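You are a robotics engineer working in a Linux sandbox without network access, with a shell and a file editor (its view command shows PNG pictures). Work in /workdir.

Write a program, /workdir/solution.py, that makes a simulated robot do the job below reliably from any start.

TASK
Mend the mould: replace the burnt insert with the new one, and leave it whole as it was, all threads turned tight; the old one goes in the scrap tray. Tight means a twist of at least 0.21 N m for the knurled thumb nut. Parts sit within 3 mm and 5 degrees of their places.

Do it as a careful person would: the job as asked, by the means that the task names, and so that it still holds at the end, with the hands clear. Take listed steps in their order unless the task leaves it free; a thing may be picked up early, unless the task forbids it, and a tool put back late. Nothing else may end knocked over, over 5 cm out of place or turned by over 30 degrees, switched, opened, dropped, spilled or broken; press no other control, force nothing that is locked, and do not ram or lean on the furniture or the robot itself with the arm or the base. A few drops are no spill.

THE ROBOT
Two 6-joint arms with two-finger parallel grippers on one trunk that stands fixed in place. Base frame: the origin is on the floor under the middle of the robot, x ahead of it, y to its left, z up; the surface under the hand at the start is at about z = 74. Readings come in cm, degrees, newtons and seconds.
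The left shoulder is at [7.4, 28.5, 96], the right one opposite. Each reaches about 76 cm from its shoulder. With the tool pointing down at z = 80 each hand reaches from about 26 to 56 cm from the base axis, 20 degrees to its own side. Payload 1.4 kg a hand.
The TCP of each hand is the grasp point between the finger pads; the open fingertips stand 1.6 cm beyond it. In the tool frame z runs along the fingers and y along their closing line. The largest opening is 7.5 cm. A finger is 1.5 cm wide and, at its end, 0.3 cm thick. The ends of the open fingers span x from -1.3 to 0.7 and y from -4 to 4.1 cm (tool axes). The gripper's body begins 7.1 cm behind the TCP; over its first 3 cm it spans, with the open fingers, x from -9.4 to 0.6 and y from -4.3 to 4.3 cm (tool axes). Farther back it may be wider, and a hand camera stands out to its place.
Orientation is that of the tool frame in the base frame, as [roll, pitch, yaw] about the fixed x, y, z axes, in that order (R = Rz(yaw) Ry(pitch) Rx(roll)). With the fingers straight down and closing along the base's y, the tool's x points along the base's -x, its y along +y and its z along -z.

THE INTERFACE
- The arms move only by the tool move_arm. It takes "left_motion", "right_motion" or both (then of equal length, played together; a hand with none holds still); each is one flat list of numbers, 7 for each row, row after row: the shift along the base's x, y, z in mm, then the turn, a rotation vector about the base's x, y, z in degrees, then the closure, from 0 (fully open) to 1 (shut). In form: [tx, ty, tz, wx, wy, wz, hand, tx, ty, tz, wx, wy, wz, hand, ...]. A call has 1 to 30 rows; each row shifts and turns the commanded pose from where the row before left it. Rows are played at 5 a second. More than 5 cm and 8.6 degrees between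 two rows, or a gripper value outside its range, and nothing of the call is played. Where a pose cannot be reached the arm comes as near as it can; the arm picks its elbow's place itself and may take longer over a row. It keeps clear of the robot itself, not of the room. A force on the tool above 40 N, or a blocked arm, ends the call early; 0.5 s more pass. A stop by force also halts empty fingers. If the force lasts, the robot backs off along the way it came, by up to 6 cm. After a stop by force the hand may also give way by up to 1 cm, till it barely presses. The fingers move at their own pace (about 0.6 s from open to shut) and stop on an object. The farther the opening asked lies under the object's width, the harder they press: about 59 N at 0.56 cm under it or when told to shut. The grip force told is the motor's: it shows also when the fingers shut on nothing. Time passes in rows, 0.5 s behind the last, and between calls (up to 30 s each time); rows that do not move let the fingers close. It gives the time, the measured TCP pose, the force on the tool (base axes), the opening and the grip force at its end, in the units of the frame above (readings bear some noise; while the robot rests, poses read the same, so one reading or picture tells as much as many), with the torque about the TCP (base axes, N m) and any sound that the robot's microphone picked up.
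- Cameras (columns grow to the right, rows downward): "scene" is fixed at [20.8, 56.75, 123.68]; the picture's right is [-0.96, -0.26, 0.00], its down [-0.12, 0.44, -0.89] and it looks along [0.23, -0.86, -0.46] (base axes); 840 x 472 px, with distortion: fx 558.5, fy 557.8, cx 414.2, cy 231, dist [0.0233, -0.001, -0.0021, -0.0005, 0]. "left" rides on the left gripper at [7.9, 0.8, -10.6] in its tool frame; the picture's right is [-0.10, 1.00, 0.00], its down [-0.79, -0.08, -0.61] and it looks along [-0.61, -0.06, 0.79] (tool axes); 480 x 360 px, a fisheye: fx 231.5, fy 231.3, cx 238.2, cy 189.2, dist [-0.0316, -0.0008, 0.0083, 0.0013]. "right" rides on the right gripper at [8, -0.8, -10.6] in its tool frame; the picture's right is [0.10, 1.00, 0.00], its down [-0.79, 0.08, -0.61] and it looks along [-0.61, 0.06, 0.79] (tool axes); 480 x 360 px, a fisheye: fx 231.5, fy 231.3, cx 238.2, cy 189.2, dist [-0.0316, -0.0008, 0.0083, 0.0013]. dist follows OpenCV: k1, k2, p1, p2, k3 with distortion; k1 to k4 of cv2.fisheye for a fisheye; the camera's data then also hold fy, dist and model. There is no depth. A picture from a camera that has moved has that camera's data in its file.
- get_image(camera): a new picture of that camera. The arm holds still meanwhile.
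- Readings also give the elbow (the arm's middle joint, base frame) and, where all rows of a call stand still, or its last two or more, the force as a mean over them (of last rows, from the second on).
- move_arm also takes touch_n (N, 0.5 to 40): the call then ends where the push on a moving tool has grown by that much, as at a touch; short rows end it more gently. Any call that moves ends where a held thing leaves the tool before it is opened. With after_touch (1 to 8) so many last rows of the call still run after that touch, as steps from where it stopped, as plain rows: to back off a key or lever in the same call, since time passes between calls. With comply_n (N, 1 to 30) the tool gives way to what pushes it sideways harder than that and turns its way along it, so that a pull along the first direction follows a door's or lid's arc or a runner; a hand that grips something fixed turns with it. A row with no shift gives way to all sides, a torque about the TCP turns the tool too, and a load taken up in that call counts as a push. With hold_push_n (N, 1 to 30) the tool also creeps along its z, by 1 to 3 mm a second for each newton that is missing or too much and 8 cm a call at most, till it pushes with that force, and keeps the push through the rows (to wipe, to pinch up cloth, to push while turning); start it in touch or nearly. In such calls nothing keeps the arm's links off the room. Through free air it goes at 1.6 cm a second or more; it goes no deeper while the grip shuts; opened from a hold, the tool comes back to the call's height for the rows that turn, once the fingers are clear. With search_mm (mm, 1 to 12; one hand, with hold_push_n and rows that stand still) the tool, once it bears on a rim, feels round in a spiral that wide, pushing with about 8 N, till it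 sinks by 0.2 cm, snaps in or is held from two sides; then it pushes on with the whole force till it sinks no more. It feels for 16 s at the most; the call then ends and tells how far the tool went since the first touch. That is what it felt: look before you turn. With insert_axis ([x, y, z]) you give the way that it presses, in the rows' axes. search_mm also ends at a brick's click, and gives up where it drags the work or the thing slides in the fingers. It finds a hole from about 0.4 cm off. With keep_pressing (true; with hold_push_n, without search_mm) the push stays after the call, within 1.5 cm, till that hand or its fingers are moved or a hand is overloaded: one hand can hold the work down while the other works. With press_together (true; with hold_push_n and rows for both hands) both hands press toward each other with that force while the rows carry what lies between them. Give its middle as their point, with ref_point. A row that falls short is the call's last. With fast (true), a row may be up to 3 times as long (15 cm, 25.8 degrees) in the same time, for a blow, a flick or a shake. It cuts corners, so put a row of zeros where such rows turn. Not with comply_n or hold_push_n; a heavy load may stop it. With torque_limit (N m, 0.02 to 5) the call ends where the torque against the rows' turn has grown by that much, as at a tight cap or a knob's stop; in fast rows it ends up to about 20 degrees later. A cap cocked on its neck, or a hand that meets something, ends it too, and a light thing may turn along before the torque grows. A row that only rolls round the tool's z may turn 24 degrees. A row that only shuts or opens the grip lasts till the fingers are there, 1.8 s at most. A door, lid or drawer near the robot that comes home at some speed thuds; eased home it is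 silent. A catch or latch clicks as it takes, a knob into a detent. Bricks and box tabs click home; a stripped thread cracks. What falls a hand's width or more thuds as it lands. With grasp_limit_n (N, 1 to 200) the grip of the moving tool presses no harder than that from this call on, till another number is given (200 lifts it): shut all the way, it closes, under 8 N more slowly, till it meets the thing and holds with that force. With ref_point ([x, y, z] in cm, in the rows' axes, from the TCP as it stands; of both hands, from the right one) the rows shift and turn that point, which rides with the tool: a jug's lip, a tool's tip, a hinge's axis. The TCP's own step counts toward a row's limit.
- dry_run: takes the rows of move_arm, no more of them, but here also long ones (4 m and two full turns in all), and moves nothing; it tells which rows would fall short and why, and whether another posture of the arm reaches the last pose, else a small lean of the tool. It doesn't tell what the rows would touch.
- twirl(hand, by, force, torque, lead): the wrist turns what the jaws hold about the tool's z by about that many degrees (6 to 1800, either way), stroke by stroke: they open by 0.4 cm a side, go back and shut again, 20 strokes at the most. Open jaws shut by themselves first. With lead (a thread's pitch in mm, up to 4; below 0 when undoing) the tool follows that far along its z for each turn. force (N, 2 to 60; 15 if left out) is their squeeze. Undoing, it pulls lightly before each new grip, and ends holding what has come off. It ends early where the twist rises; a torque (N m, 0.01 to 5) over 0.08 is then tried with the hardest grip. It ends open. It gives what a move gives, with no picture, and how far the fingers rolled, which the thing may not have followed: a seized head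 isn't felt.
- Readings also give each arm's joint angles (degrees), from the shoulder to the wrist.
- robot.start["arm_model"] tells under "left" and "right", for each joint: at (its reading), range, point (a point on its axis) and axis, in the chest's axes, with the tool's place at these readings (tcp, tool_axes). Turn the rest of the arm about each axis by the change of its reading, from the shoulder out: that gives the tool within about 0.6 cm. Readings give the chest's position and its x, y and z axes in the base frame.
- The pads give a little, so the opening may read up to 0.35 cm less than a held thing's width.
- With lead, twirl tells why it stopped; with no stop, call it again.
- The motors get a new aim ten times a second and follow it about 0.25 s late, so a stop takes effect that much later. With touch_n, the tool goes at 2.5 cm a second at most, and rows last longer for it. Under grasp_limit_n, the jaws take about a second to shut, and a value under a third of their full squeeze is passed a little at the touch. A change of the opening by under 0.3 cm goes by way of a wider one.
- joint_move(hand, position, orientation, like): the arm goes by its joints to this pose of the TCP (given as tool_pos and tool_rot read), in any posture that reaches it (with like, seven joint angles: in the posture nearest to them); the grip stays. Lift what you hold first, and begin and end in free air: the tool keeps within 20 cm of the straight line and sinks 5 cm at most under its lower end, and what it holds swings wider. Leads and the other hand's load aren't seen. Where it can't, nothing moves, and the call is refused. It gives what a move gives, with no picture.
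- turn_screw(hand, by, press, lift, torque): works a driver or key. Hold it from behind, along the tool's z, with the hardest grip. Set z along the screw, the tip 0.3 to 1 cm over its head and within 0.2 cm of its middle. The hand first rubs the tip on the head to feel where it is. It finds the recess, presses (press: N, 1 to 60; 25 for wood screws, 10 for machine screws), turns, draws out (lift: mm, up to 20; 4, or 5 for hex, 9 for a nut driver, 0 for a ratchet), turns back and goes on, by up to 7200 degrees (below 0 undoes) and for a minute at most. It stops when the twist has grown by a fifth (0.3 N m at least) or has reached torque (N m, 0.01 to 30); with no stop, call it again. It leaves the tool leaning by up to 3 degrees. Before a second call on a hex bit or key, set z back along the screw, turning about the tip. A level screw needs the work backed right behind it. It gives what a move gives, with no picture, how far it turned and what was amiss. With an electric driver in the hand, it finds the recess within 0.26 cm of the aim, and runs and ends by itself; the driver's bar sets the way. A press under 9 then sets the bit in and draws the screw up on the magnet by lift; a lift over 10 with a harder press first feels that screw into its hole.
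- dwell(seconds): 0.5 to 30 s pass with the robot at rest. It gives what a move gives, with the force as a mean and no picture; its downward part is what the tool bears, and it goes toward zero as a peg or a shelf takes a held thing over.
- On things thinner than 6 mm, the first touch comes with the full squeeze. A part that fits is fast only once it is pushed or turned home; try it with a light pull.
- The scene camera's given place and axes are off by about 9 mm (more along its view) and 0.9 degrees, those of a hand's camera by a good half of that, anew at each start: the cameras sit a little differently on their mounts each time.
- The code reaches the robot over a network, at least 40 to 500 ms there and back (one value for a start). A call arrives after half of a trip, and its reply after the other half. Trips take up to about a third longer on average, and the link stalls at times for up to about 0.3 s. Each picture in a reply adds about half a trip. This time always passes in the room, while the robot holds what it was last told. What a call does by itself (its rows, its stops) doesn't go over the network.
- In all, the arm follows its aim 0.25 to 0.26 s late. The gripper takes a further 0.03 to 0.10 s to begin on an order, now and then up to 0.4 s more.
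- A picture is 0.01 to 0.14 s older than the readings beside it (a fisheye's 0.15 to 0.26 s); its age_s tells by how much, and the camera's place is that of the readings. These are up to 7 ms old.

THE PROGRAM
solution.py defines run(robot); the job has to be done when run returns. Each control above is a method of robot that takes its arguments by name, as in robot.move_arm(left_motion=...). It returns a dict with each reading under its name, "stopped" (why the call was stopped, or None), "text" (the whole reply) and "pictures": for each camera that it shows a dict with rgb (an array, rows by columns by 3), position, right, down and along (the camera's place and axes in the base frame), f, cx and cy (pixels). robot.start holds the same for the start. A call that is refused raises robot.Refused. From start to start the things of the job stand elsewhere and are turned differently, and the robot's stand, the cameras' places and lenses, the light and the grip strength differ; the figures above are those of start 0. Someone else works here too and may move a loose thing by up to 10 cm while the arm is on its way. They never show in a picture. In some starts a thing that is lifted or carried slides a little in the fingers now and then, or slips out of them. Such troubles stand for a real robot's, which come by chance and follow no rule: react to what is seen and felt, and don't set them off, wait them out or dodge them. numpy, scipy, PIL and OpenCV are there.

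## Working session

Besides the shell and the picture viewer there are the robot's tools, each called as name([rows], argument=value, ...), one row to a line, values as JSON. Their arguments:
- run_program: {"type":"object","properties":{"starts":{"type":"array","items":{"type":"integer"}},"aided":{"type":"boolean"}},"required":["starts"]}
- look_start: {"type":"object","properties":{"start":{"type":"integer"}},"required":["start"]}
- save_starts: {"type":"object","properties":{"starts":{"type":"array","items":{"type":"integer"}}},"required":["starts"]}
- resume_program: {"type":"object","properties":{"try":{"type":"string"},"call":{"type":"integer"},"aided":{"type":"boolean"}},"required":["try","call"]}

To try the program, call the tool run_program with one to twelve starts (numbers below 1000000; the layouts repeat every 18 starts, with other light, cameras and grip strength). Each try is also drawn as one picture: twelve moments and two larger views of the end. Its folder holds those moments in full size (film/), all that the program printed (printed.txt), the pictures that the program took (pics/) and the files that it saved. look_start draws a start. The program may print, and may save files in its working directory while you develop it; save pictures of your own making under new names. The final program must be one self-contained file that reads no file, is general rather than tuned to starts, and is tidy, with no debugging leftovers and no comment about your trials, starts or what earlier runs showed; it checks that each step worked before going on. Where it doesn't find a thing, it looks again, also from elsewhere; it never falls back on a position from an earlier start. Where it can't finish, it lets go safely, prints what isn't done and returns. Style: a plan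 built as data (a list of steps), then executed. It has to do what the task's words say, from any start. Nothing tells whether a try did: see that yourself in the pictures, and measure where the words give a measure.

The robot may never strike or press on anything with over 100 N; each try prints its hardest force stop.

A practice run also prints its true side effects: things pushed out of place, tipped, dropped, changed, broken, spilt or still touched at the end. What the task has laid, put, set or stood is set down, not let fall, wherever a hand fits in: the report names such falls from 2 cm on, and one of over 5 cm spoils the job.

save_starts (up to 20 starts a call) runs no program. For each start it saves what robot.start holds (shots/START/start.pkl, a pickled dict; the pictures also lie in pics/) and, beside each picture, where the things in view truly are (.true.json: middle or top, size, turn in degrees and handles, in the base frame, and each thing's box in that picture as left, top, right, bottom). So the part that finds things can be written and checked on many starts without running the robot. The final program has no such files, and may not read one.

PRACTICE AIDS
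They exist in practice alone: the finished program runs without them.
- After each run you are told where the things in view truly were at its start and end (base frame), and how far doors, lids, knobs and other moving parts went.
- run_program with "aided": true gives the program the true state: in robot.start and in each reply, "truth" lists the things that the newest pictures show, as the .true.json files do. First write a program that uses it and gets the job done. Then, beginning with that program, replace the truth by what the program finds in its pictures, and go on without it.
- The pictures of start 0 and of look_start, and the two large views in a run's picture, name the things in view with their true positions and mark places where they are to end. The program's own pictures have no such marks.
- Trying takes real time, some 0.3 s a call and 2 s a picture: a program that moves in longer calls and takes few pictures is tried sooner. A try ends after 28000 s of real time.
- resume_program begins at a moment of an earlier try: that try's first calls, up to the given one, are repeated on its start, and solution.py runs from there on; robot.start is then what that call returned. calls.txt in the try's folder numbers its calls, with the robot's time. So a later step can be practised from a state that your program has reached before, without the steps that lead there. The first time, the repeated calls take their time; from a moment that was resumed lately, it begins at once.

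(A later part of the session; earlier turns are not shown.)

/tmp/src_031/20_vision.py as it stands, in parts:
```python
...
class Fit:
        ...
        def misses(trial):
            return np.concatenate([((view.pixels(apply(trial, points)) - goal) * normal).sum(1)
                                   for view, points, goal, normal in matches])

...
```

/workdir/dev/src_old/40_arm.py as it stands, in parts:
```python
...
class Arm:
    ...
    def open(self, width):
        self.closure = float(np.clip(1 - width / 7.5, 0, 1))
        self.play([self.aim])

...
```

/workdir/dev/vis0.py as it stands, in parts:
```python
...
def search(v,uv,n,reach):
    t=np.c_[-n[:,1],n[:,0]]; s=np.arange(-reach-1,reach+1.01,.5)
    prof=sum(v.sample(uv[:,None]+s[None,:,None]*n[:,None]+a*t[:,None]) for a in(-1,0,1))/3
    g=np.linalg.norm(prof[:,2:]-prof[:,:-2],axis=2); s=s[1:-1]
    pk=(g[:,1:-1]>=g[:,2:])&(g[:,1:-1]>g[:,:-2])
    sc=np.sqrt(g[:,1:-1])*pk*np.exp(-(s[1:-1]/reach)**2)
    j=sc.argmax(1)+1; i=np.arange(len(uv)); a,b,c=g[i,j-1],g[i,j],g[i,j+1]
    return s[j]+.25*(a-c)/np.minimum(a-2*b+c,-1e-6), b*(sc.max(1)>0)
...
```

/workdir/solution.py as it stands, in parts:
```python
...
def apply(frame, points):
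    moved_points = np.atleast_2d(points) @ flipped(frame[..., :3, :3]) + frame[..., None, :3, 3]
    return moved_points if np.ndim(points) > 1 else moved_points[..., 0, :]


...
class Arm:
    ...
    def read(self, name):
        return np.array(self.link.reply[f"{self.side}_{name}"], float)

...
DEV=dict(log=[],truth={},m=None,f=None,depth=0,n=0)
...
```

run_program(starts=[370,375,376,379,381,382,383,384,385,386,387,388], aided=true)

```text
start 370: the program ran to its end; ended at 1521 s after 615 calls; force stops 0; side effects: none; picture: runs/032_start370/film.png
truly, at the start (base frame, cm): insert middle [49.4, -9.5, 78.0], turned -90.0 degrees; insert middle [53.1, -48.5, 76.0], turned 101.0 degrees; insert middle [49.4, -24.5, 78.0], turned -90.0 degrees; insert middle [55.6, -9.5, 78.0], turned 90.0 degrees; insert middle [55.6, -17.0, 78.0], turned 90.0 degrees; insert middle [55.6, -24.5, 78.0], turned 90.0 degrees; clamp bar middle [52.5, -17.0, 80.3], turned -90.0 degrees; knurled thumb nut middle [52.5, -4.2, 80.1], turned -90.0 degrees; knurled thumb nut middle [52.5, -29.8, 80.1], turned -90.0 degrees; burnt insert middle [49.4, -17.0, 78.0], turned -90.0 degrees; mould scrap top [46.6, 8.2, 74.4], turned -106.0 degrees; jaw pad middle [30.5, 8.0, 75.7], turned -87.0 degrees; scrap tray middle [46.6, 8.2, 75.5], turned -106.0 degrees
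truly, at the end (base frame, cm): insert middle [49.4, -9.5, 78.0], turned -90.0 degrees; insert middle [49.4, -17.0, 78.0], turned -90.0 degrees; insert middle [49.4, -24.5, 78.0], turned -90.0 degrees; insert middle [55.6, -9.5, 78.0], turned 90.0 degrees; insert middle [55.6, -17.0, 78.0], turned 90.0 degrees; insert middle [55.6, -24.5, 78.0], turned 90.0 degrees; clamp bar middle [52.5, -17.1, 80.3], turned -90.0 degrees; knurled thumb nut middle [52.5, -4.2, 80.1], turned -135.0 degrees; knurled thumb nut middle [52.5, -29.8, 80.1], turned 2.0 degrees; burnt insert middle [47.6, 9.7, 76.4], turned -36.0 degrees; mould scrap top [46.6, 8.2, 74.4], turned -106.0 degrees; jaw pad middle [30.5, 8.0, 75.7], turned -87.0 degrees; lock pin middle [39.0, 63.1, 75.6], turned -90.0 degrees; scrap tray middle [46.6, 8.2, 75.5], turned -106.0 degrees; jaw pad middle [49.5, 63.5, 75.7], turned -90.0 degrees
Trying to lift off the clamp bar: the clamp bar slipped out of the fingers.
Trying to put the burnt insert in the scrap tray: the burnt insert slipped out of the fingers.
Trying to fit the new insert: the new insert slipped out of the fingers.
Trying to put the clamp bar back: the clamp bar slipped out of the fingers.
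Trying to screw the left nut tight: the left nut slipped out of the fingers.
The left nut is turned with 0.51 N m.
Trying to screw the right nut tight: the right nut slipped out of the fingers.
The right nut is turned with 0.48 N m.
done

start 375: the program ran to its end; ended at 1341 s after 551 calls; force stops 0; side effects: none; picture: runs/032_start375/film.png
truly, at the start (base frame, cm): insert middle [44.4, -4.5, 78.0], turned -90.0 degrees; insert middle [61.0, -17.7, 76.0], turned -48.0 degrees; insert middle [44.4, -19.5, 78.0], turned -90.0 degrees; insert middle [50.6, -4.5, 78.0], turned 90.0 degrees; insert middle [50.6, -12.0, 78.0], turned 90.0 degrees; insert middle [50.6, -19.5, 78.0], turned 90.0 degrees; clamp bar middle [47.5, -12.0, 80.3], turned -90.0 degrees; knurled thumb nut middle [47.5, 0.8, 80.1], turned -90.0 degrees; knurled thumb nut middle [47.5, -24.8, 80.1], turned -90.0 degrees; burnt insert middle [44.4, -12.0, 78.0], turned -90.0 degrees; mould scrap top [49.4, 16.8, 74.4], turned -65.0 degrees; jaw pad middle [25.5, 13.0, 75.7], turned -87.0 degrees; scrap tray middle [49.4, 16.8, 75.5], turned -65.0 degrees
truly, at the end (base frame, cm): insert middle [44.4, -4.5, 78.0], turned -90.0 degrees; insert middle [44.4, -12.0, 78.0], turned -91.0 degrees; insert middle [44.4, -19.5, 78.0], turned -90.0 degrees; insert middle [50.6, -4.5, 78.0], turned 90.0 degrees; insert middle [50.6, -12.0, 78.0], turned 90.0 degrees; insert middle [50.6, -19.5, 78.0], turned 90.0 degrees; clamp bar middle [47.5, -12.1, 80.3], turned -90.0 degrees; knurled thumb nut middle [47.5, 0.8, 80.1], turned 16.0 degrees; knurled thumb nut middle [47.5, -24.8, 80.1], turned 166.0 degrees; burnt insert middle [49.4, 16.8, 76.4], turned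 -40.0 degrees; mould scrap top [49.4, 16.8, 74.4], turned -65.0 degrees; jaw pad middle [25.5, 13.0, 75.7], turned -87.0 degrees; scrap tray middle [49.4, 16.8, 75.5], turned -65.0 degrees; lock pin middle [34.0, 68.1, 75.6], turned -90.0 degrees; black-tipped post strap middle [45.3, -65.5, 75.9], turned 0.0 degrees; jaw pad middle [44.5, 68.5, 75.7], turned -90.0 degrees
Trying to take off the left nut: the left nut slipped out of the fingers.
Trying to put the burnt insert in the scrap tray: the burnt insert slipped out of the fingers.
Trying to screw the left nut tight: the left arm let go for practice.
The left nut is turned with 0.55 N m.
Trying to screw the right nut tight: the right nut slipped out of the fingers.
Trying to screw the right nut tight: the right nut lies otherwise than it was seen before.
The right nut is turned with 0.55 N m.
done

start 376: the program ran to its end; ended at 1430 s after 565 calls; force stops 0; side effects: none; picture: runs/032_start376/film.png
truly, at the start (base frame, cm): insert middle [44.4, -4.5, 78.0], turned -90.0 degrees; insert middle [37.6, -18.4, 76.0], turned 87.0 degrees; insert middle [44.4, -19.5, 78.0], turned -90.0 degrees; insert middle [50.6, -4.5, 78.0], turned 90.0 degrees; insert middle [50.6, -12.0, 78.0], turned 90.0 degrees; insert middle [50.6, -19.5, 78.0], turned 90.0 degrees; clamp bar middle [47.5, -12.0, 80.3], turned -90.0 degrees; knurled thumb nut middle [47.5, 0.8, 80.1], turned -90.0 degrees; knurled thumb nut middle [47.5, -24.8, 80.1], turned -90.0 degrees; burnt insert middle [44.4, -12.0, 78.0], turned -90.0 degrees; mould scrap top [40.4, 12.4, 74.4], turned -86.0 degrees; jaw pad middle [25.5, 13.0, 75.7], turned -87.0 degrees; scrap tray middle [40.4, 12.4, 75.5], turned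 -86.0 degrees
truly, at the end (base frame, cm): insert middle [44.4, -4.5, 78.0], turned -90.0 degrees; insert middle [44.4, -12.1, 78.0], turned -91.0 degrees; insert middle [44.4, -19.5, 78.0], turned -90.0 degrees; insert middle [50.6, -4.5, 78.0], turned 90.0 degrees; insert middle [50.6, -12.0, 78.0], turned 90.0 degrees; insert middle [50.6, -19.5, 78.0], turned 90.0 degrees; clamp bar middle [47.4, -12.0, 80.3], turned -90.0 degrees; knurled thumb nut middle [47.5, 0.8, 80.1], turned -109.0 degrees; knurled thumb nut middle [47.5, -24.8, 80.1], turned -1.0 degrees; burnt insert middle [40.7, 12.7, 76.4], turned -39.0 degrees; mould scrap top [40.4, 12.4, 74.4], turned -86.0 degrees; jaw pad middle [25.5, 13.0, 75.7], turned -87.0 degrees; scrap tray middle [40.4, 12.4, 75.5], turned -86.0 degrees; black-tipped post strap middle [45.3, -65.5, 75.9], turned 0.0 degrees; lock pin middle [34.0, 68.1, 75.6], turned -90.0 degrees; pasted negative plate middle [45.3, -73.5, 81.6], turned 0.0 degrees
Trying to take off the left nut: the left nut slipped out of the fingers.
Trying to lift off the clamp bar: the clamp bar slipped out of the fingers.
Trying to put the burnt insert in the scrap tray: the burnt insert slipped out of the fingers.
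Trying to put the burnt insert in the scrap tray: the burnt insert slipped out of the fingers.
Trying to fit the new insert: the new insert slipped out of the fingers.
Trying to screw the left nut tight: the left nut slipped out of the fingers.
The left nut is turned with 0.53 N m.
The right nut is turned with 0.50 N m.
done

start 379: the program ran to its end; ended at 1115 s after 498 calls; force stops 0; side effects: none; picture: runs/032_start379/film.png
truly, at the start (base frame, cm): insert middle [44.4, -4.5, 78.0], turned -90.0 degrees; insert middle [38.0, -33.5, 76.0], turned 32.0 degrees; insert middle [44.4, -19.5, 78.0], turned -90.0 degrees; insert middle [50.6, -4.5, 78.0], turned 90.0 degrees; insert middle [50.6, -12.0, 78.0], turned 90.0 degrees; insert middle [50.6, -19.5, 78.0], turned 90.0 degrees; clamp bar middle [47.5, -12.0, 80.3], turned -90.0 degrees; knurled thumb nut middle [47.5, 0.8, 80.1], turned -90.0 degrees; knurled thumb nut middle [47.5, -24.8, 80.1], turned -90.0 degrees; burnt insert middle [44.4, -12.0, 78.0], turned -90.0 degrees; mould scrap top [43.5, 13.3, 74.4], turned 20.0 degrees; jaw pad middle [25.5, 13.0, 75.7], turned -87.0 degrees; scrap tray middle [43.5, 13.3, 75.5], turned 20.0 degrees
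truly, at the end (base frame, cm): insert middle [44.4, -4.5, 78.0], turned -90.0 degrees; insert middle [44.4, -12.0, 78.0], turned -90.0 degrees; insert middle [44.4, -19.5, 78.0], turned -90.0 degrees; insert middle [50.6, -4.5, 78.0], turned 90.0 degrees; insert middle [50.6, -12.0, 78.0], turned 90.0 degrees; insert middle [50.6, -19.5, 78.0], turned 90.0 degrees; clamp bar middle [47.4, -11.9, 80.3], turned -90.0 degrees; knurled thumb nut middle [47.5, 0.8, 80.1], turned 21.0 degrees; knurled thumb nut middle [47.5, -24.8, 80.1], turned -7.0 degrees; burnt insert middle [43.1, 12.5, 76.4], turned -35.0 degrees; mould scrap top [43.5, 13.3, 74.4], turned 20.0 degrees; jaw pad middle [25.5, 13.0, 75.7], turned -87.0 degrees; scrap tray middle [43.5, 13.3, 75.5], turned 20.0 degrees; lock pin middle [34.0, 68.1, 75.6], turned -90.0 degrees; black-tipped post strap middle [45.3, -65.5, 75.9], turned 0.0 degrees; jaw pad middle [44.5, 68.5, 75.7], turned -90.0 degrees
Trying to take off the left nut: the left nut slipped out of the fingers.
Trying to lift off the clamp bar: the clamp bar slipped out of the fingers.
Trying to screw the left nut tight: the left nut lies otherwise than it was seen before.
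Trying to screw the left nut tight: the left nut slipped out of the fingers.
The left nut is turned with 0.55 N m.
The right nut is turned with 0.54 N m.
done

start 381: the program ran to its end; ended at 1170 s after 509 calls; force stops 0; side effects: none; picture: runs/032_start381/film.png
truly, at the start (base frame, cm): insert middle [49.4, -9.5, 78.0], turned -90.0 degrees; insert middle [45.7, -37.7, 76.0], turned -46.0 degrees; insert middle [49.4, -24.5, 78.0], turned -90.0 degrees; insert middle [55.6, -9.5, 78.0], turned 90.0 degrees; insert middle [55.6, -17.0, 78.0], turned 90.0 degrees; insert middle [55.6, -24.5, 78.0], turned 90.0 degrees; clamp bar middle [52.5, -17.0, 80.3], turned -90.0 degrees; knurled thumb nut middle [52.5, -4.2, 80.1], turned -90.0 degrees; knurled thumb nut middle [52.5, -29.8, 80.1], turned -90.0 degrees; burnt insert middle [49.4, -17.0, 78.0], turned -90.0 degrees; mould scrap top [60.6, 10.9, 74.4], turned -86.0 degrees; jaw pad middle [30.5, 8.0, 75.7], turned -87.0 degrees; scrap tray middle [60.6, 10.9, 75.5], turned -86.0 degrees
truly, at the end (base frame, cm): insert middle [49.4, -9.5, 78.0], turned -90.0 degrees; insert middle [49.4, -17.0, 78.0], turned -90.0 degrees; insert middle [49.4, -24.5, 78.0], turned -90.0 degrees; insert middle [55.6, -9.5, 78.0], turned 90.0 degrees; insert middle [55.6, -17.0, 78.0], turned 90.0 degrees; insert middle [55.6, -24.5, 78.0], turned 90.0 degrees; clamp bar middle [52.5, -16.9, 80.3], turned -90.0 degrees; knurled thumb nut middle [52.5, -4.2, 80.1], turned 43.0 degrees; knurled thumb nut middle [52.5, -29.8, 80.1], turned -17.0 degrees; burnt insert middle [60.4, 11.0, 76.4], turned 82.0 degrees; mould scrap top [60.6, 10.9, 74.4], turned -86.0 degrees; jaw pad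 middle [30.5, 8.0, 75.7], turned -87.0 degrees; jaw pad middle [49.5, 63.5, 75.7], turned -90.0 degrees
Trying to take off the left nut: the left nut slipped out of the fingers.
Trying to put the burnt insert in the scrap tray: the burnt insert slipped out of the fingers.
The left nut is turned with 0.55 N m.
The right nut is turned with 0.51 N m.
done

start 382: the program ran to its end; ended at 1084 s after 480 calls; force stops 0; side effects: none; picture: runs/032_start382/film.png
truly, at the start (base frame, cm): insert middle [44.4, 0.5, 78.0], turned -90.0 degrees; insert middle [27.5, -11.8, 76.0], turned -57.0 degrees; insert middle [44.4, -14.5, 78.0], turned -90.0 degrees; insert middle [50.6, 0.5, 78.0], turned 90.0 degrees; insert middle [50.6, -7.0, 78.0], turned 90.0 degrees; insert middle [50.6, -14.5, 78.0], turned 90.0 degrees; clamp bar middle [47.5, -7.0, 80.3], turned -90.0 degrees; knurled thumb nut middle [47.5, 5.8, 80.1], turned -90.0 degrees; knurled thumb nut middle [47.5, -19.8, 80.1], turned -90.0 degrees; burnt insert middle [44.4, -7.0, 78.0], turned -90.0 degrees; mould scrap top [49.1, 24.0, 74.4], turned -128.0 degrees; jaw pad middle [25.5, 18.0, 75.7], turned -87.0 degrees; black-tipped post strap middle [45.3, -60.5, 75.9], turned 0.0 degrees; pasted negative plate middle [45.3, -68.5, 81.6], turned 0.0 degrees; pasted negative plate middle [45.3, -72.1, 81.6], turned 0.0 degrees; scrap tray middle [49.1, 24.0, 75.5], turned -128.0 degrees
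truly, at the end (base frame, cm): insert middle [44.4, 0.5, 78.0], turned -90.0 degrees; insert middle [44.4, -7.0, 78.0], turned -90.0 degrees; insert middle [44.4, -14.5, 78.0], turned -90.0 degrees; insert middle [50.6, 0.5, 78.0], turned 90.0 degrees; insert middle [50.6, -7.0, 78.0], turned 90.0 degrees; insert middle [50.6, -14.5, 78.0], turned 90.0 degrees; clamp bar middle [47.5, -7.0, 80.3], turned -90.0 degrees; knurled thumb nut middle [47.5, 5.8, 80.1], turned -25.0 degrees; knurled thumb nut middle [47.5, -19.8, 80.1], turned 3.0 degrees; burnt insert middle [48.9, 24.1, 76.4], turned 1.0 degrees; mould scrap top [49.1, 24.0, 74.4], turned -128.0 degrees; jaw pad middle [25.5, 18.0, 75.7], turned -87.0 degrees; scrap tray middle [49.1, 24.0, 75.5], turned -128.0 degrees; black-tipped post strap middle [45.3, -60.5, 75.9], turned 0.0 degrees; pasted negative plate middle [45.3, -68.5, 81.6], turned 0.0 degrees; pasted negative plate middle [45.3, -72.1, 81.6], turned 0.0 degrees
Trying to take off the right nut: the right nut slipped out of the fingers.
Trying to lift off the clamp bar: the clamp bar slipped out of the fingers.
Trying to put the burnt insert in the scrap tray: the burnt insert slipped out of the fingers.
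Trying to fit the new insert: the new insert slipped out of the fingers.
The left nut is turned with 0.48 N m.
The right nut is turned with 0.61 N m.
done

start 383: the program ran to its end; ended at 1494 s after 621 calls; force stops 0; side effects: none; picture: runs/032_start383/film.png
truly, at the start (base frame, cm): insert middle [44.4, 0.5, 78.0], turned -90.0 degrees; insert middle [34.4, -25.0, 76.0], turned 161.0 degrees; insert middle [44.4, -14.5, 78.0], turned -90.0 degrees; insert middle [50.6, 0.5, 78.0], turned 90.0 degrees; insert middle [50.6, -7.0, 78.0], turned 90.0 degrees; insert middle [50.6, -14.5, 78.0], turned 90.0 degrees; clamp bar middle [47.5, -7.0, 80.3], turned -90.0 degrees; knurled thumb nut middle [47.5, 5.8, 80.1], turned -90.0 degrees; knurled thumb nut middle [47.5, -19.8, 80.1], turned -90.0 degrees; burnt insert middle [44.4, -7.0, 78.0], turned -90.0 degrees; mould scrap top [48.4, 24.8, 74.4], turned -113.0 degrees; jaw pad middle [25.5, 18.0, 75.7], turned -87.0 degrees; scrap tray middle [48.4, 24.8, 75.5], turned -113.0 degrees
truly, at the end (base frame, cm): insert middle [44.4, 0.5, 78.0], turned -90.0 degrees; insert middle [44.4, -7.0, 78.0], turned -90.0 degrees; insert middle [44.4, -14.5, 78.0], turned -90.0 degrees; insert middle [50.6, 0.5, 78.0], turned 90.0 degrees; insert middle [50.6, -7.0, 78.0], turned 90.0 degrees; insert middle [50.6, -14.5, 78.0], turned 90.0 degrees; clamp bar middle [47.4, -7.0, 80.3], turned -90.0 degrees; knurled thumb nut middle [47.5, 5.8, 80.1], turned 131.0 degrees; knurled thumb nut middle [47.5, -19.8, 80.1], turned -96.0 degrees; burnt insert middle [48.7, 25.1, 76.4], turned -30.0 degrees; mould scrap top [48.4, 24.8, 74.4], turned -113.0 degrees; jaw pad middle [25.5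, 18.0, 75.7], turned -87.0 degrees; scrap tray middle [48.4, 24.8, 75.5], turned -113.0 degrees; black-tipped post strap middle [45.3, -60.5, 75.9], turned 0.0 degrees; pasted negative plate middle [45.3, -68.5, 81.6], turned 0.0 degrees
Trying to take off the right nut: the right nut slipped out of the fingers.
Trying to take off the right nut: the right nut slipped out of the fingers.
Trying to take off the right nut: the right nut slipped out of the fingers.
Trying to take off the left nut: the left nut slipped out of the fingers.
Trying to screw the left nut tight: the left arm let go for practice.
The left nut is turned with 0.48 N m.
Trying to screw the right nut tight: the right nut slipped out of the fingers.
Trying to screw the right nut tight: the right nut lies otherwise than it was seen before.
The right nut is turned with 0.48 N m.
done

start 384: the program ran to its end; ended at 992 s after 412 calls; force stops 0; side effects: none; picture: runs/032_start384/film.png
truly, at the start (base frame, cm): insert middle [44.4, 5.5, 78.0], turned -90.0 degrees; insert middle [52.1, -25.7, 76.0], turned 160.0 degrees; insert middle [44.4, -9.5, 78.0], turned -90.0 degrees; insert middle [50.6, 5.5, 78.0], turned 90.0 degrees; insert middle [50.6, -2.0, 78.0], turned 90.0 degrees; insert middle [50.6, -9.5, 78.0], turned 90.0 degrees; clamp bar middle [47.5, -2.0, 80.3], turned -90.0 degrees; knurled thumb nut middle [47.5, 10.8, 80.1], turned -90.0 degrees; knurled thumb nut middle [47.5, -14.8, 80.1], turned -90.0 degrees; burnt insert middle [44.4, -2.0, 78.0], turned -90.0 degrees; mould scrap top [39.0, 20.3, 74.4], turned -93.0 degrees; jaw pad middle [25.5, 23.0, 75.7], turned -87.0 degrees; scrap tray middle [39.0, 20.3, 75.5], turned -93.0 degrees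; pasted negative plate middle [45.3, -63.5, 81.6], turned 0.0 degrees; black-tipped post strap middle [45.3, -55.5, 75.9], turned 0.0 degrees; pasted negative plate middle [45.3, -67.1, 81.6], turned 0.0 degrees
truly, at the end (base frame, cm): insert middle [44.4, 5.5, 78.0], turned -90.0 degrees; insert middle [44.5, -2.0, 78.0], turned -90.0 degrees; insert middle [44.4, -9.5, 78.0], turned -90.0 degrees; insert middle [50.6, 5.5, 78.0], turned 90.0 degrees; insert middle [50.6, -2.0, 78.0], turned 90.0 degrees; insert middle [50.6, -9.5, 78.0], turned 90.0 degrees; clamp bar middle [47.5, -2.0, 80.3], turned -90.0 degrees; knurled thumb nut middle [47.5, 10.8, 80.1], turned -37.0 degrees; knurled thumb nut middle [47.5, -14.8, 80.1], turned 11.0 degrees; burnt insert middle [38.9, 20.1, 76.4], turned 173.0 degrees; mould scrap top [39.0, 20.3, 74.4], turned -93.0 degrees; jaw pad middle [25.5, 23.0, 75.7], turned -87.0 degrees; scrap tray middle [39.0, 20.3, 75.5], turned -93.0 degrees; black-tipped post strap middle [45.3, -55.5, 75.9], turned 0.0 degrees; pasted negative plate middle [45.3, -63.5, 81.6], turned 0.0 degrees; pasted negative plate middle [45.3, -67.1, 81.6], turned 0.0 degrees
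Trying to take off the left nut: the left nut slipped out of the fingers.
Trying to fit the new insert: the new insert lies otherwise than it was seen before.
Trying to put the clamp bar back: the clamp bar slipped out of the fingers.
The left nut is turned with 0.49 N m.
The right nut is turned with 0.52 N m.
done

start 385: the program ran to its end; ended at 1031 s after 449 calls; force stops 0; side effects: none; picture: runs/032_start385/film.png
truly, at the start (base frame, cm): insert middle [44.4, 5.5, 78.0], turned -90.0 degrees; insert middle [32.6, 7.8, 76.0], turned 75.0 degrees; insert middle [44.4, -9.5, 78.0], turned -90.0 degrees; insert middle [50.6, 5.5, 78.0], turned 90.0 degrees; insert middle [50.6, -2.0, 78.0], turned 90.0 degrees; insert middle [50.6, -9.5, 78.0], turned 90.0 degrees; clamp bar middle [47.5, -2.0, 80.3], turned -90.0 degrees; knurled thumb nut middle [47.5, 10.8, 80.1], turned -90.0 degrees; knurled thumb nut middle [47.5, -14.8, 80.1], turned -90.0 degrees; burnt insert middle [44.4, -2.0, 78.0], turned -90.0 degrees; mould scrap top [39.4, 27.9, 74.4], turned -117.0 degrees; jaw pad middle [25.5, 23.0, 75.7], turned -87.0 degrees; scrap tray middle [39.4, 27.9, 75.5], turned -117.0 degrees; pasted negative plate middle [45.3, -63.5, 81.6], turned 0.0 degrees; black-tipped post strap middle [45.3, -55.5, 75.9], turned 0.0 degrees; pasted negative plate middle [45.3, -67.1, 81.6], turned 0.0 degrees
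truly, at the end (base frame, cm): insert middle [44.4, 5.5, 78.0], turned -90.0 degrees; insert middle [44.3, -2.1, 78.0], turned -90.0 degrees; insert middle [44.4, -9.5, 78.0], turned -90.0 degrees; insert middle [50.6, 5.5, 78.0], turned 90.0 degrees; insert middle [50.6, -2.0, 78.0], turned 90.0 degrees; insert middle [50.6, -9.5, 78.0], turned 90.0 degrees; clamp bar middle [47.4, -1.9, 80.3], turned -90.0 degrees; knurled thumb nut middle [47.5, 10.8, 80.1], turned -7.0 degrees; knurled thumb nut middle [47.5, -14.8, 80.1], turned -1.0 degrees; burnt insert middle [39.5, 28.2, 76.4], turned -42.0 degrees; mould scrap top [39.4, 27.9, 74.4], turned -117.0 degrees; jaw pad middle [25.5, 23.0, 75.7], turned -87.0 degrees; scrap tray middle [39.4, 27.9, 75.5], turned -117.0 degrees; black-tipped post strap middle [45.3, -55.5, 75.9], turned 0.0 degrees; pasted negative plate middle [45.3, -63.5, 81.6], turned 0.0 degrees; pasted negative plate middle [45.3, -67.1, 81.6], turned 0.0 degrees
Trying to screw the left nut tight: the left nut slipped out of the fingers.
Trying to screw the left nut tight: the fingers met something on the way down to the left nut.
The left nut is turned with 0.52 N m.
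The right nut is turned with 0.48 N m.
done

start 386: the program ran to its end; ended at 1315 s after 545 calls; force stops 0; side effects: none; picture: runs/032_start386/film.png
truly, at the start (base frame, cm): insert middle [44.4, -4.5, 78.0], turned -90.0 degrees; insert middle [42.1, -34.0, 76.0], turned 64.0 degrees; insert middle [44.4, -19.5, 78.0], turned -90.0 degrees; insert middle [50.6, -4.5, 78.0], turned 90.0 degrees; insert middle [50.6, -12.0, 78.0], turned 90.0 degrees; insert middle [50.6, -19.5, 78.0], turned 90.0 degrees; clamp bar middle [47.5, -12.0, 80.3], turned -90.0 degrees; knurled thumb nut middle [47.5, 0.8, 80.1], turned -90.0 degrees; knurled thumb nut middle [47.5, -24.8, 80.1], turned -90.0 degrees; burnt insert middle [44.4, -12.0, 78.0], turned -90.0 degrees; mould scrap top [57.2, 14.5, 74.4], turned -80.0 degrees; jaw pad middle [25.5, 13.0, 75.7], turned -87.0 degrees; leaflet middle [67.8, -18.0, 87.3], turned -95.0 degrees; scrap tray middle [57.2, 14.5, 75.5], turned -80.0 degrees
truly, at the end (base frame, cm): insert middle [44.4, -4.5, 78.0], turned -90.0 degrees; insert middle [44.5, -12.0, 78.0], turned -90.0 degrees; insert middle [44.4, -19.5, 78.0], turned -90.0 degrees; insert middle [50.6, -4.5, 78.0], turned 90.0 degrees; insert middle [50.6, -12.0, 78.0], turned 90.0 degrees; insert middle [50.6, -19.5, 78.0], turned 90.0 degrees; clamp bar middle [47.5, -12.1, 80.3], turned -90.0 degrees; knurled thumb nut middle [47.5, 0.8, 80.1], turned -86.0 degrees; knurled thumb nut middle [47.5, -24.8, 80.1], turned 78.0 degrees; burnt insert middle [57.2, 14.7, 76.4], turned -96.0 degrees; mould scrap top [57.2, 14.5, 74.4], turned -80.0 degrees; jaw pad middle [25.5, 13.0, 75.7], turned -87.0 degrees; scrap tray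 middle [57.2, 14.5, 75.5], turned -80.0 degrees; black-tipped post strap middle [45.3, -65.5, 75.9], turned 0.0 degrees; gripper jaw middle [54.0, 68.5, 78.6], turned -90.0 degrees
Trying to take off the left nut: the left nut slipped out of the fingers.
Trying to fit the new insert: the new insert slipped out of the fingers.
The left nut is turned with 0.50 N m.
Trying to screw the right nut tight: the right nut slipped out of the fingers.
Trying to screw the right nut tight: the right nut slipped out of the fingers.
Trying to screw the right nut tight: the right arm stopped in row 13 (right hand): the held thing left the tool; the commanded pose is now the measured one.
The right nut is turned with 0.54 N m.
done

start 387: the program ran to its end; ended at 1364 s after 578 calls; force stops 0; side effects: none; picture: runs/032_start387/film.png
truly, at the start (base frame, cm): insert middle [44.4, -9.5, 78.0], turned -90.0 degrees; insert middle [29.1, -36.0, 76.0], turned 31.0 degrees; insert middle [44.4, -24.5, 78.0], turned -90.0 degrees; insert middle [50.6, -9.5, 78.0], turned 90.0 degrees; insert middle [50.6, -17.0, 78.0], turned 90.0 degrees; insert middle [50.6, -24.5, 78.0], turned 90.0 degrees; clamp bar middle [47.5, -17.0, 80.3], turned -90.0 degrees; knurled thumb nut middle [47.5, -4.2, 80.1], turned -90.0 degrees; knurled thumb nut middle [47.5, -29.8, 80.1], turned -90.0 degrees; burnt insert middle [44.4, -17.0, 78.0], turned -90.0 degrees; mould scrap top [50.4, 15.1, 74.4], turned -65.0 degrees; jaw pad middle [25.5, 8.0, 75.7], turned -87.0 degrees; scrap tray middle [50.4, 15.1, 75.5], turned -65.0 degrees; leaflet middle [72.2, -29.8, 87.3], turned -100.0 degrees
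truly, at the end (base frame, cm): insert middle [44.4, -9.5, 78.0], turned -90.0 degrees; insert middle [44.3, -17.1, 78.0], turned -90.0 degrees; insert middle [44.4, -24.5, 78.0], turned -90.0 degrees; insert middle [50.6, -9.5, 78.0], turned 90.0 degrees; insert middle [50.6, -17.0, 78.0], turned 90.0 degrees; insert middle [50.6, -24.5, 78.0], turned 90.0 degrees; clamp bar middle [47.5, -17.1, 80.3], turned -90.0 degrees; knurled thumb nut middle [47.5, -4.2, 80.1], turned -42.0 degrees; knurled thumb nut middle [47.5, -29.8, 80.1], turned 66.0 degrees; burnt insert middle [51.3, 15.1, 76.4], turned -65.0 degrees; mould scrap top [50.8, 14.9, 74.4], turned -65.0 degrees; lock pin middle [34.0, 63.1, 75.6], turned -90.0 degrees; jaw pad middle [25.5, 8.0, 75.7], turned -87.0 degrees; jaw pad middle [44.5, 63.5, 75.7], turned -90.0 degrees; scrap tray middle [50.8, 14.9, 75.5], turned -65.0 degrees; gripper jaw middle [54.0, 63.5, 78.6], turned -90.0 degrees
Trying to take off the right nut: the right nut slipped out of the fingers.
Trying to screw the left nut tight: the left nut slipped out of the fingers.
The left nut is turned with 0.48 N m.
Trying to screw the right nut tight: the right arm let go for practice.
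The right nut is turned with 0.61 N m.
done

start 388: the program ran to its end; ended at 1052 s after 474 calls; force stops 0; side effects: none; picture: runs/032_start388/film.png
truly, at the start (base frame, cm): insert middle [49.4, -9.5, 78.0], turned -90.0 degrees; insert middle [53.1, -48.5, 76.0], turned 101.0 degrees; insert middle [49.4, -24.5, 78.0], turned -90.0 degrees; insert middle [55.6, -9.5, 78.0], turned 90.0 degrees; insert middle [55.6, -17.0, 78.0], turned 90.0 degrees; insert middle [55.6, -24.5, 78.0], turned 90.0 degrees; clamp bar middle [52.5, -17.0, 80.3], turned -90.0 degrees; knurled thumb nut middle [52.5, -4.2, 80.1], turned -90.0 degrees; knurled thumb nut middle [52.5, -29.8, 80.1], turned -90.0 degrees; burnt insert middle [49.4, -17.0, 78.0], turned -90.0 degrees; mould scrap top [46.6, 8.2, 74.4], turned -106.0 degrees; jaw pad middle [30.5, 8.0, 75.7], turned -87.0 degrees; scrap tray middle [46.6, 8.2, 75.5], turned -106.0 degrees; black-tipped post strap middle [50.3, -70.5, 75.9], turned 0.0 degrees; pasted negative plate middle [50.3, -78.5, 81.6], turned 0.0 degrees
truly, at the end (base frame, cm): insert middle [49.4, -9.5, 78.0], turned -90.0 degrees; insert middle [49.3, -17.0, 78.0], turned -90.0 degrees; insert middle [49.4, -24.5, 78.0], turned -90.0 degrees; insert middle [55.6, -9.5, 78.0], turned 90.0 degrees; insert middle [55.6, -17.0, 78.0], turned 90.0 degrees; insert middle [55.6, -24.5, 78.0], turned 90.0 degrees; clamp bar middle [52.5, -17.1, 80.3], turned -90.0 degrees; knurled thumb nut middle [52.5, -4.2, 80.1], turned -11.0 degrees; knurled thumb nut middle [52.5, -29.8, 80.1], turned -16.0 degrees; burnt insert middle [46.1, 7.6, 76.4], turned -46.0 degrees; mould scrap top [46.6, 8.2, 74.4], turned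 -106.0 degrees; jaw pad middle [30.5, 8.0, 75.7], turned -87.0 degrees; lock pin middle [39.0, 63.1, 75.6], turned -90.0 degrees; scrap tray middle [46.6, 8.2, 75.5], turned -106.0 degrees; jaw pad middle [49.5, 63.5, 75.7], turned -90.0 degrees
Trying to take off the right nut: the right nut slipped out of the fingers.
The left nut is turned with 0.47 N m.
The right nut is turned with 0.53 N m.
done
```

```bash
cd /workdir/dev; python3 build.py; cat src/20_vision.py; python3 - <<'E'
import re,ast,collections
s=open('/workdir/solution.py').read()
t=ast.parse(s)
defs=set()
for n in ast.walk(t):
    if isinstance(n,(ast.FunctionDef,ast.ClassDef)): defs.add(n.name)
for n in t.body:
    if isinstance(n,ast.Assign):
        for x in ast.walk(n):
            if isinstance(x,ast.Name) and isinstance(x.ctx,ast.Store): defs.add(x.id)
c=collections.Counter(re.findall(r'\w+',s))
print('unused',[d for d in defs if c[d]<2])
print('long',[i for i,l in enumerate(s.split('\n')) if len(l)>120], len(s.split('\n')))
print([l for l in s.split('\n') if re.search(r'open\(|pickle|truth|trial|start \d|DEV|print\(',l)])
E
python3 -m pyflakes /workdir/solution.py 2>&1 | head
```

```text
# ---------------------------------------------------------------- pictures and edge fitting


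def line(start, end, count, margin=0.1):
    """Edge samples, one row each: a point and the edge's direction."""
    start, end = np.array(start, float), np.array(end, float)
    share = np.linspace(margin, 1 - margin, count)[:, None] if count > 1 else 0.5
    points = np.atleast_2d(start + (end - start) * share)
    return np.c_[points, np.tile((end - start) / norm(end - start), (count, 1))]


def circle(centre, radius, count):
    angle = np.arange(count) * 2 * np.pi / count
    cos, sin, zero = np.cos(angle), np.sin(angle), np.zeros(count)
    return np.c_[np.c_[cos, sin, zero] * radius + centre, -sin, cos, zero]


def rectangle(x0, x1, y0, y1, z, along_x, along_y):
    corners = [(x0, y0, z), (x1, y0, z), (x1, y1, z), (x0, y1, z)]
    counts = (along_x, along_y) * 2
    return np.vstack([line(corners[i], corners[(i + 1) % 4], counts[i]) for i in range(4)])


def moved(frame, edges):
    return np.concatenate([apply(frame, edges[:, :3]), edges[:, 3:6] @ flipped(frame[..., :3, :3])], -1)


def behind(points, eye, boxes):
    """Which points are hidden from the eye by boxes (x0, x1, y0, y1, z0, z1)."""
    boxes = np.array(boxes, float)
    way = eye - points
    way = np.where(np.abs(way) < 1e-9, 1e-9, way)[:, None]
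    low = (boxes[None, :, 0::2] + 0.03 - points[:, None]) / way
    high = (boxes[None, :, 1::2] - 0.03 - points[:, None]) / way
    enter, leave = np.minimum(low, high).max(2), np.maximum(low, high).min(2)
    return ((enter < leave) & (leave > 0) & (enter < 1)).any(1)


def widened(mask, margin):
    """A mask grown by margin pixels, or shrunk if that is below 0."""
    disc = cv2.getStructuringElement(cv2.MORPH_ELLIPSE, (2 * abs(margin) + 1,) * 2)
    return (cv2.dilate if margin > 0 else cv2.erode)(mask.astype(np.uint8), disc) > 0


def tones(rgb):
    """How warm, how cold and how light each pixel is."""
    red, green, blue = np.moveaxis(np.log(cv2.GaussianBlur(rgb, (0, 0), 0.8) + 4), -1, 0)
    return np.dstack([red - green, blue - green, green])


def colour_masks(rgb, table_tone):
    """Which pixels show which material, judged against the tone of the table top in that camera."""
    warm, cold, light = np.moveaxis(tones(rgb) - table_tone, -1, 0)
    table = (np.abs(warm) < 0.07) & (np.abs(cold) < 0.08) & (light > -0.8)
    light -= np.median(light[table]) if table.sum() > 2000 else 0
    masks = {"table": table, "red": warm > 0.55, "blue": (cold > 0.45) & (warm < -0.25),
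             "brass": (cold < -0.12) & (warm < 0.3)}
    plain = ~np.any(list(masks.values()), 0)
    return {**masks, "steel": plain & (light > -1.0) & (cold > 0.05), "soot": plain & (light < -0.45)}


class View:
    """One picture with its lens, its place in the world and the pixels that show the room."""

    def __init__(self, picture):
        self.rgb = np.asarray(picture["rgb"]).astype(np.float32)
        u, _, vt = np.linalg.svd(np.c_[picture["right"], picture["down"], picture["along"]])
        self.eye = pose(picture["position"], u @ vt)
        self.focal = np.array([picture["f"], picture.get("fy", picture["f"])], float)
        self.centre = np.array([picture["cx"], picture["cy"]], float)
        self.lens = np.r_[picture.get("dist", []), np.zeros(5)][:5]
        self.fisheye = picture.get("model") == "fisheye"
        height, width = self.rgb.shape[:2]
        self.free = np.zeros((height, width), bool)
        self.free[3:-3, 3:-3] = True
        if self.fisheye:
            rows, columns = np.mgrid[:height, :width]
            radius = np.hypot(columns - self.centre[0], rows - self.centre[1])
            self.free &= radius < np.percentile(radius[self.rgb.max(2) > 20], 99.9) - 6
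        self.slopes, self.colours = {}, {}
        self.sure = self.hold_seen = False

    def project(self, points):
        """Pixels of points given in the camera's axes."""
        x, y, z = np.moveaxis(points, -1, 0)
        k = self.lens
        if self.fisheye:
            radius = np.hypot(x, y) + 1e-9
            angle = np.arctan2(radius, z)
            a2 = np.minimum(angle * angle, 2.0)
            scale = angle * (1 + a2 * (k[0] + a2 * (k[1] + a2 * (k[2] + a2 * k[3])))) / radius
            flat = x * scale, y * scale
        else:
            x, y = x / np.maximum(z, 1e-3), y / np.maximum(z, 1e-3)
            r2 = np.minimum(x * x + y * y, 2.0)
            scale = 1 + r2 * (k[0] + r2 * (k[1] + r2 * k[4]))
            flat = (x * scale + 2 * k[2] * x * y + k[3] * (r2 + 2 * x * x),
                    y * scale + k[2] * (r2 + 2 * y * y) + 2 * k[3] * x * y)
        return np.stack(flat, -1) * self.focal + self.centre

    def pixels(self, points):
        return self.project(apply(inverse(self.eye), points))

    def on_level(self, at, z):
        """The points at height z that pixels show."""
        rays = np.c_[(at - self.centre) / self.focal, np.ones(len(at))]
        if self.fisheye:
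            angle = norm(rays[:, :2]) + 1e-9
            angle_seen = angle.copy()
            for _ in range(5):
                angle = angle_seen / np.polyval([*self.lens[3::-1], 1], np.minimum(angle ** 2, 2.0))
            rays = np.c_[rays[:, :2] * (np.sin(angle) / angle_seen)[:, None], np.cos(angle)]
        rays = rays @ self.eye[:3, :3].T
        return self.eye[:3, 3] + rays * ((z - self.eye[2, 3]) / np.minimum(rays[:, 2], -0.05))[:, None]

    def trace(self, edges):
        """Pixels and unit normals of edge samples given in the world."""
        at = self.pixels(edges[..., :3])
        along = self.pixels(edges[..., :3] + 0.01 * edges[..., 3:6]) - at
        along /= np.linalg.norm(along, axis=-1, keepdims=True) + 1e-12
        return at, np.stack([along[..., 1], -along[..., 0]], -1)

    def lookup(self, image, at):
        limit = np.array(image.shape[1::-1]) - 1
        whole = np.clip(np.round(at), 0, limit).astype(int)
        return image[whole[..., 1], whole[..., 0]]

    def shows(self, at):
        return self.lookup(self.free, at)

    def tone_at(self, points):
        at = self.pixels(points)
        return np.median(self.lookup(tones(self.rgb), at)[self.shows(at)], 0)

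    def cover(self, pieces, margin=0):
        """The pixels of convex pieces, each given by world points."""
        mask = np.zeros(self.free.shape, np.uint8)
        for piece in pieces:
            cv2.fillConvexPoly(mask, cv2.convexHull(np.round(self.pixels(piece)).clip(-2000, 2000).astype(np.int32)), 1)
        return widened(mask, margin)

    def slope(self, blur):
        if blur not in self.slopes:
            soft = cv2.GaussianBlur(np.sqrt(self.rgb + 16) * 20, (0, 0), blur)
            self.slopes[blur] = [cv2.Sobel(soft, -1, *order) * blur / 8 for order in ((1, 0), (0, 1))]
        return self.slopes[blur]

    def support(self, edges, blur, signed=False):
        """How well whole sets of edge samples (sets x samples x 6) lie on edges of the picture."""
        scores = []
        for part in np.array_split(edges, 1 + edges[..., 0].size // 200000):
            at, normal = self.trace(part)
            dx, dy = (self.lookup(image, at) for image in self.slope(blur))
            across = dx * normal[..., :1] + dy * normal[..., 1:]
            if signed:
                value = np.tanh(across.mean(-1) / 25)
            else:
                along = dx * normal[..., 1:] - dy * normal[..., :1]
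                excess = np.linalg.norm(across, axis=-1) - np.linalg.norm(along, axis=-1)
                value = np.tanh(np.maximum(excess, 0) / 20)
            seen = self.shows(at)
            scores.append((value * seen).sum(-1) / (seen.sum(-1) + 0.15 * seen.shape[-1]))
        return np.concatenate(scores)

    def nearest_edges(self, at, normal, reach, signed=False):
        """Distance along each normal to the picture's edge there, and that edge's strength."""
        steps = np.arange(-reach - 1, reach + 1.01, 0.5)
        along = np.c_[-normal[:, 1], normal[:, 0]]
        profile = 0
        for side in (-1, 0, 1):
            spots = (at[:, None] + steps[None, :, None] * normal[:, None] + side * along[:, None])
            profile = profile + cv2.remap(self.rgb, spots.astype(np.float32), None, cv2.INTER_CUBIC) / 3
        change = profile[:, 2:] - profile[:, :-2]
        change = change.mean(2) * 1.7 if signed else np.linalg.norm(change, axis=2)
        inner = change[:, 1:-1]
        peaks = (inner >= change[:, 2:]) & (inner > change[:, :-2]) & (inner > 0)
        merit = np.sqrt(np.abs(inner)) * peaks * np.exp(-(steps[2:-2] / reach) ** 2)
        best, rows = merit.argmax(1) + 1, np.arange(len(at))
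        before, peak, after = (change[rows, best + k] for k in (-1, 0, 1))
        offset = steps[1:-1][best] + 0.25 * (before - after) / np.minimum(before - 2 * peak + after, -1e-6)
        return offset, peak * (merit.max(1) > 0)


class Fit:
    """A pose found in pictures: share is the part of the visible edge samples that agree with it."""

    def __init__(self, frame, share=0.0, count=0, spread=None):
        self.pose, self.share, self.count = frame, share, count
        self.spread = np.eye(6) * 1e4 if spread is None else spread
        self.merit = count * (2 - 1 / share) if share else -np.inf


def fit_edges(sights, start, prior, sigma, reaches=(4, 3, 2, 1.5), signed=False):
    """Pose of a body that lays its edges on those of the pictures.

    sights lists (view, function of the body's pose that gives the visible edge samples in
    body axes); prior and sigma say where the pose is expected and how surely.
    """
    frame, stiff = start, np.diag(1 / np.array(sigma, float) ** 2)
    for reach in reaches:
        matches, visible = [], 0
        for view, edges_of in sights:
            edges = edges_of(frame)
            at, normal = view.trace(moved(frame, edges))
            seen = view.shows(at)
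            if seen.any():
                offset, strength = view.nearest_edges(at[seen], normal[seen], reach, signed)
                found = strength > 6
                goal = at[seen] + offset[:, None] * normal[seen]
                matches.append((view, edges[seen][found, :3], goal[found], normal[seen][found]))
                visible += seen.sum()
        if sum(len(match[1]) for match in matches) < 8:
            return Fit(start)

        def misses(trial):
            return np.concatenate([((view.pixels(apply(trial, points)) - goal) * normal).sum(1)
                                   for view, points, goal, normal in matches])

        for _ in range(3):
            miss = misses(frame)
            slopes = np.array([(misses(trial) - miss) / 1e-3 for trial in nudged(frame, np.eye(6) * 1e-3)]).T
            weight = 1 / (1 + (miss / (0.3 * reach)) ** 2) / 0.6 ** 2
            information = slopes.T @ (slopes * weight[:, None]) + stiff
            pull = stiff @ gap(frame, prior) - slopes.T @ (miss * weight)
            frame = nudged(frame, np.linalg.solve(information, pull))
    count = int((np.abs(misses(frame)) < 0.8).sum())
    return Fit(frame, count / visible, count, np.linalg.inv(information))


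def best_poses(view, edges, poses, blur, keep, signed=False):
    """The few poses under which the edge samples get most support, unlike one another,
    each with that support."""
    if not len(edges):
        return []
    placed = moved(poses, edges)
    support, chosen = view.support(placed, blur, signed), []
    for index in np.argsort(-support)[:60 * keep]:
        at = view.pixels(placed[index, :, :3])
        if all(norm(at - other).mean() > 2.5 * blur for other, _ in chosen):
            chosen.append((at, index))
        if len(chosen) == keep:
            break
    return [(support[index], poses[index]) for _, index in chosen]
unused []
long [] 2095
['        def misses(trial):', '            return np.concatenate([((view.pixels(apply(trial, points)) - goal) * normal).sum(1)', '            slopes = np.array([(misses(trial) - miss) / 1e-3 for trial in nudged(frame, np.eye(6) * 1e-3)]).T', '    def footprint(thing, frame, margin):', '        self.bare &= ~self.footprint(thing, frame, 4)', '        at = view.pixels(Heights.FLOOR[self.footprint(thing, frame, 2)])', '                print(f"The {nut.name} is turned with {twists[-1]:.2f} N m.")', '            print(f"Trying to {step.aim}: {trouble}.")', '            print("Not done: " + "; ".join(left.aim for left in PLAN[number:-1] or PLAN[-1:]) + ".")', '    print("The mould is mended.")']
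python3.13: No module named pyflakes
```

```bash
cd /workdir/dev; cat > /tmp/e.py <<'E'
from ed import *
import inspect
s=open('/workdir/dev/src/20_vision.py').read()
s=s.replace("def misses(trial):","def misses(guess):").replace("apply(trial, points)","apply(guess, points)").replace("(misses(trial) - miss) / 1e-3 for trial in","(misses(guess) - miss) / 1e-3 for guess in")
open('/workdir/dev/src/20_vision.py','w').write(s)
E
PYTHONPATH=.:$PYTHONPATH python3 /tmp/e.py; python3 build.py; grep -c trial /workdir/solution.py; python3 -c "import ast;ast.parse(open('/workdir/solution.py').read())"; cp /workdir/solution.py solution_033.py; rm -rf /tmp/src_033; cp -r src /tmp/src_033; md5sum /workdir/solution.py; tail -15 /workdir/solution.py
```

```text
0
1226a737b0e08588622ea374c27818fa  /workdir/solution.py
        except (Trouble, ValueError, IndexError) as trouble:  # a picture may also defeat the fitting
            print(f"Trying to {step.aim}: {trouble}.")
    return False


def run(robot):
    mender = Mender(robot)
    for number, step in enumerate(PLAN):
        if not carry_out(mender, step):
            if not carry_out(mender, PLAN[-1], 2):
                carry_out(mender, LET_GO, 1)
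                carry_out(mender, PLAN[-1], 2)
            print("Not done: " + "; ".join(left.aim for left in PLAN[number:-1] or PLAN[-1:]) + ".")
            return
    print("The mould is mended.")
```

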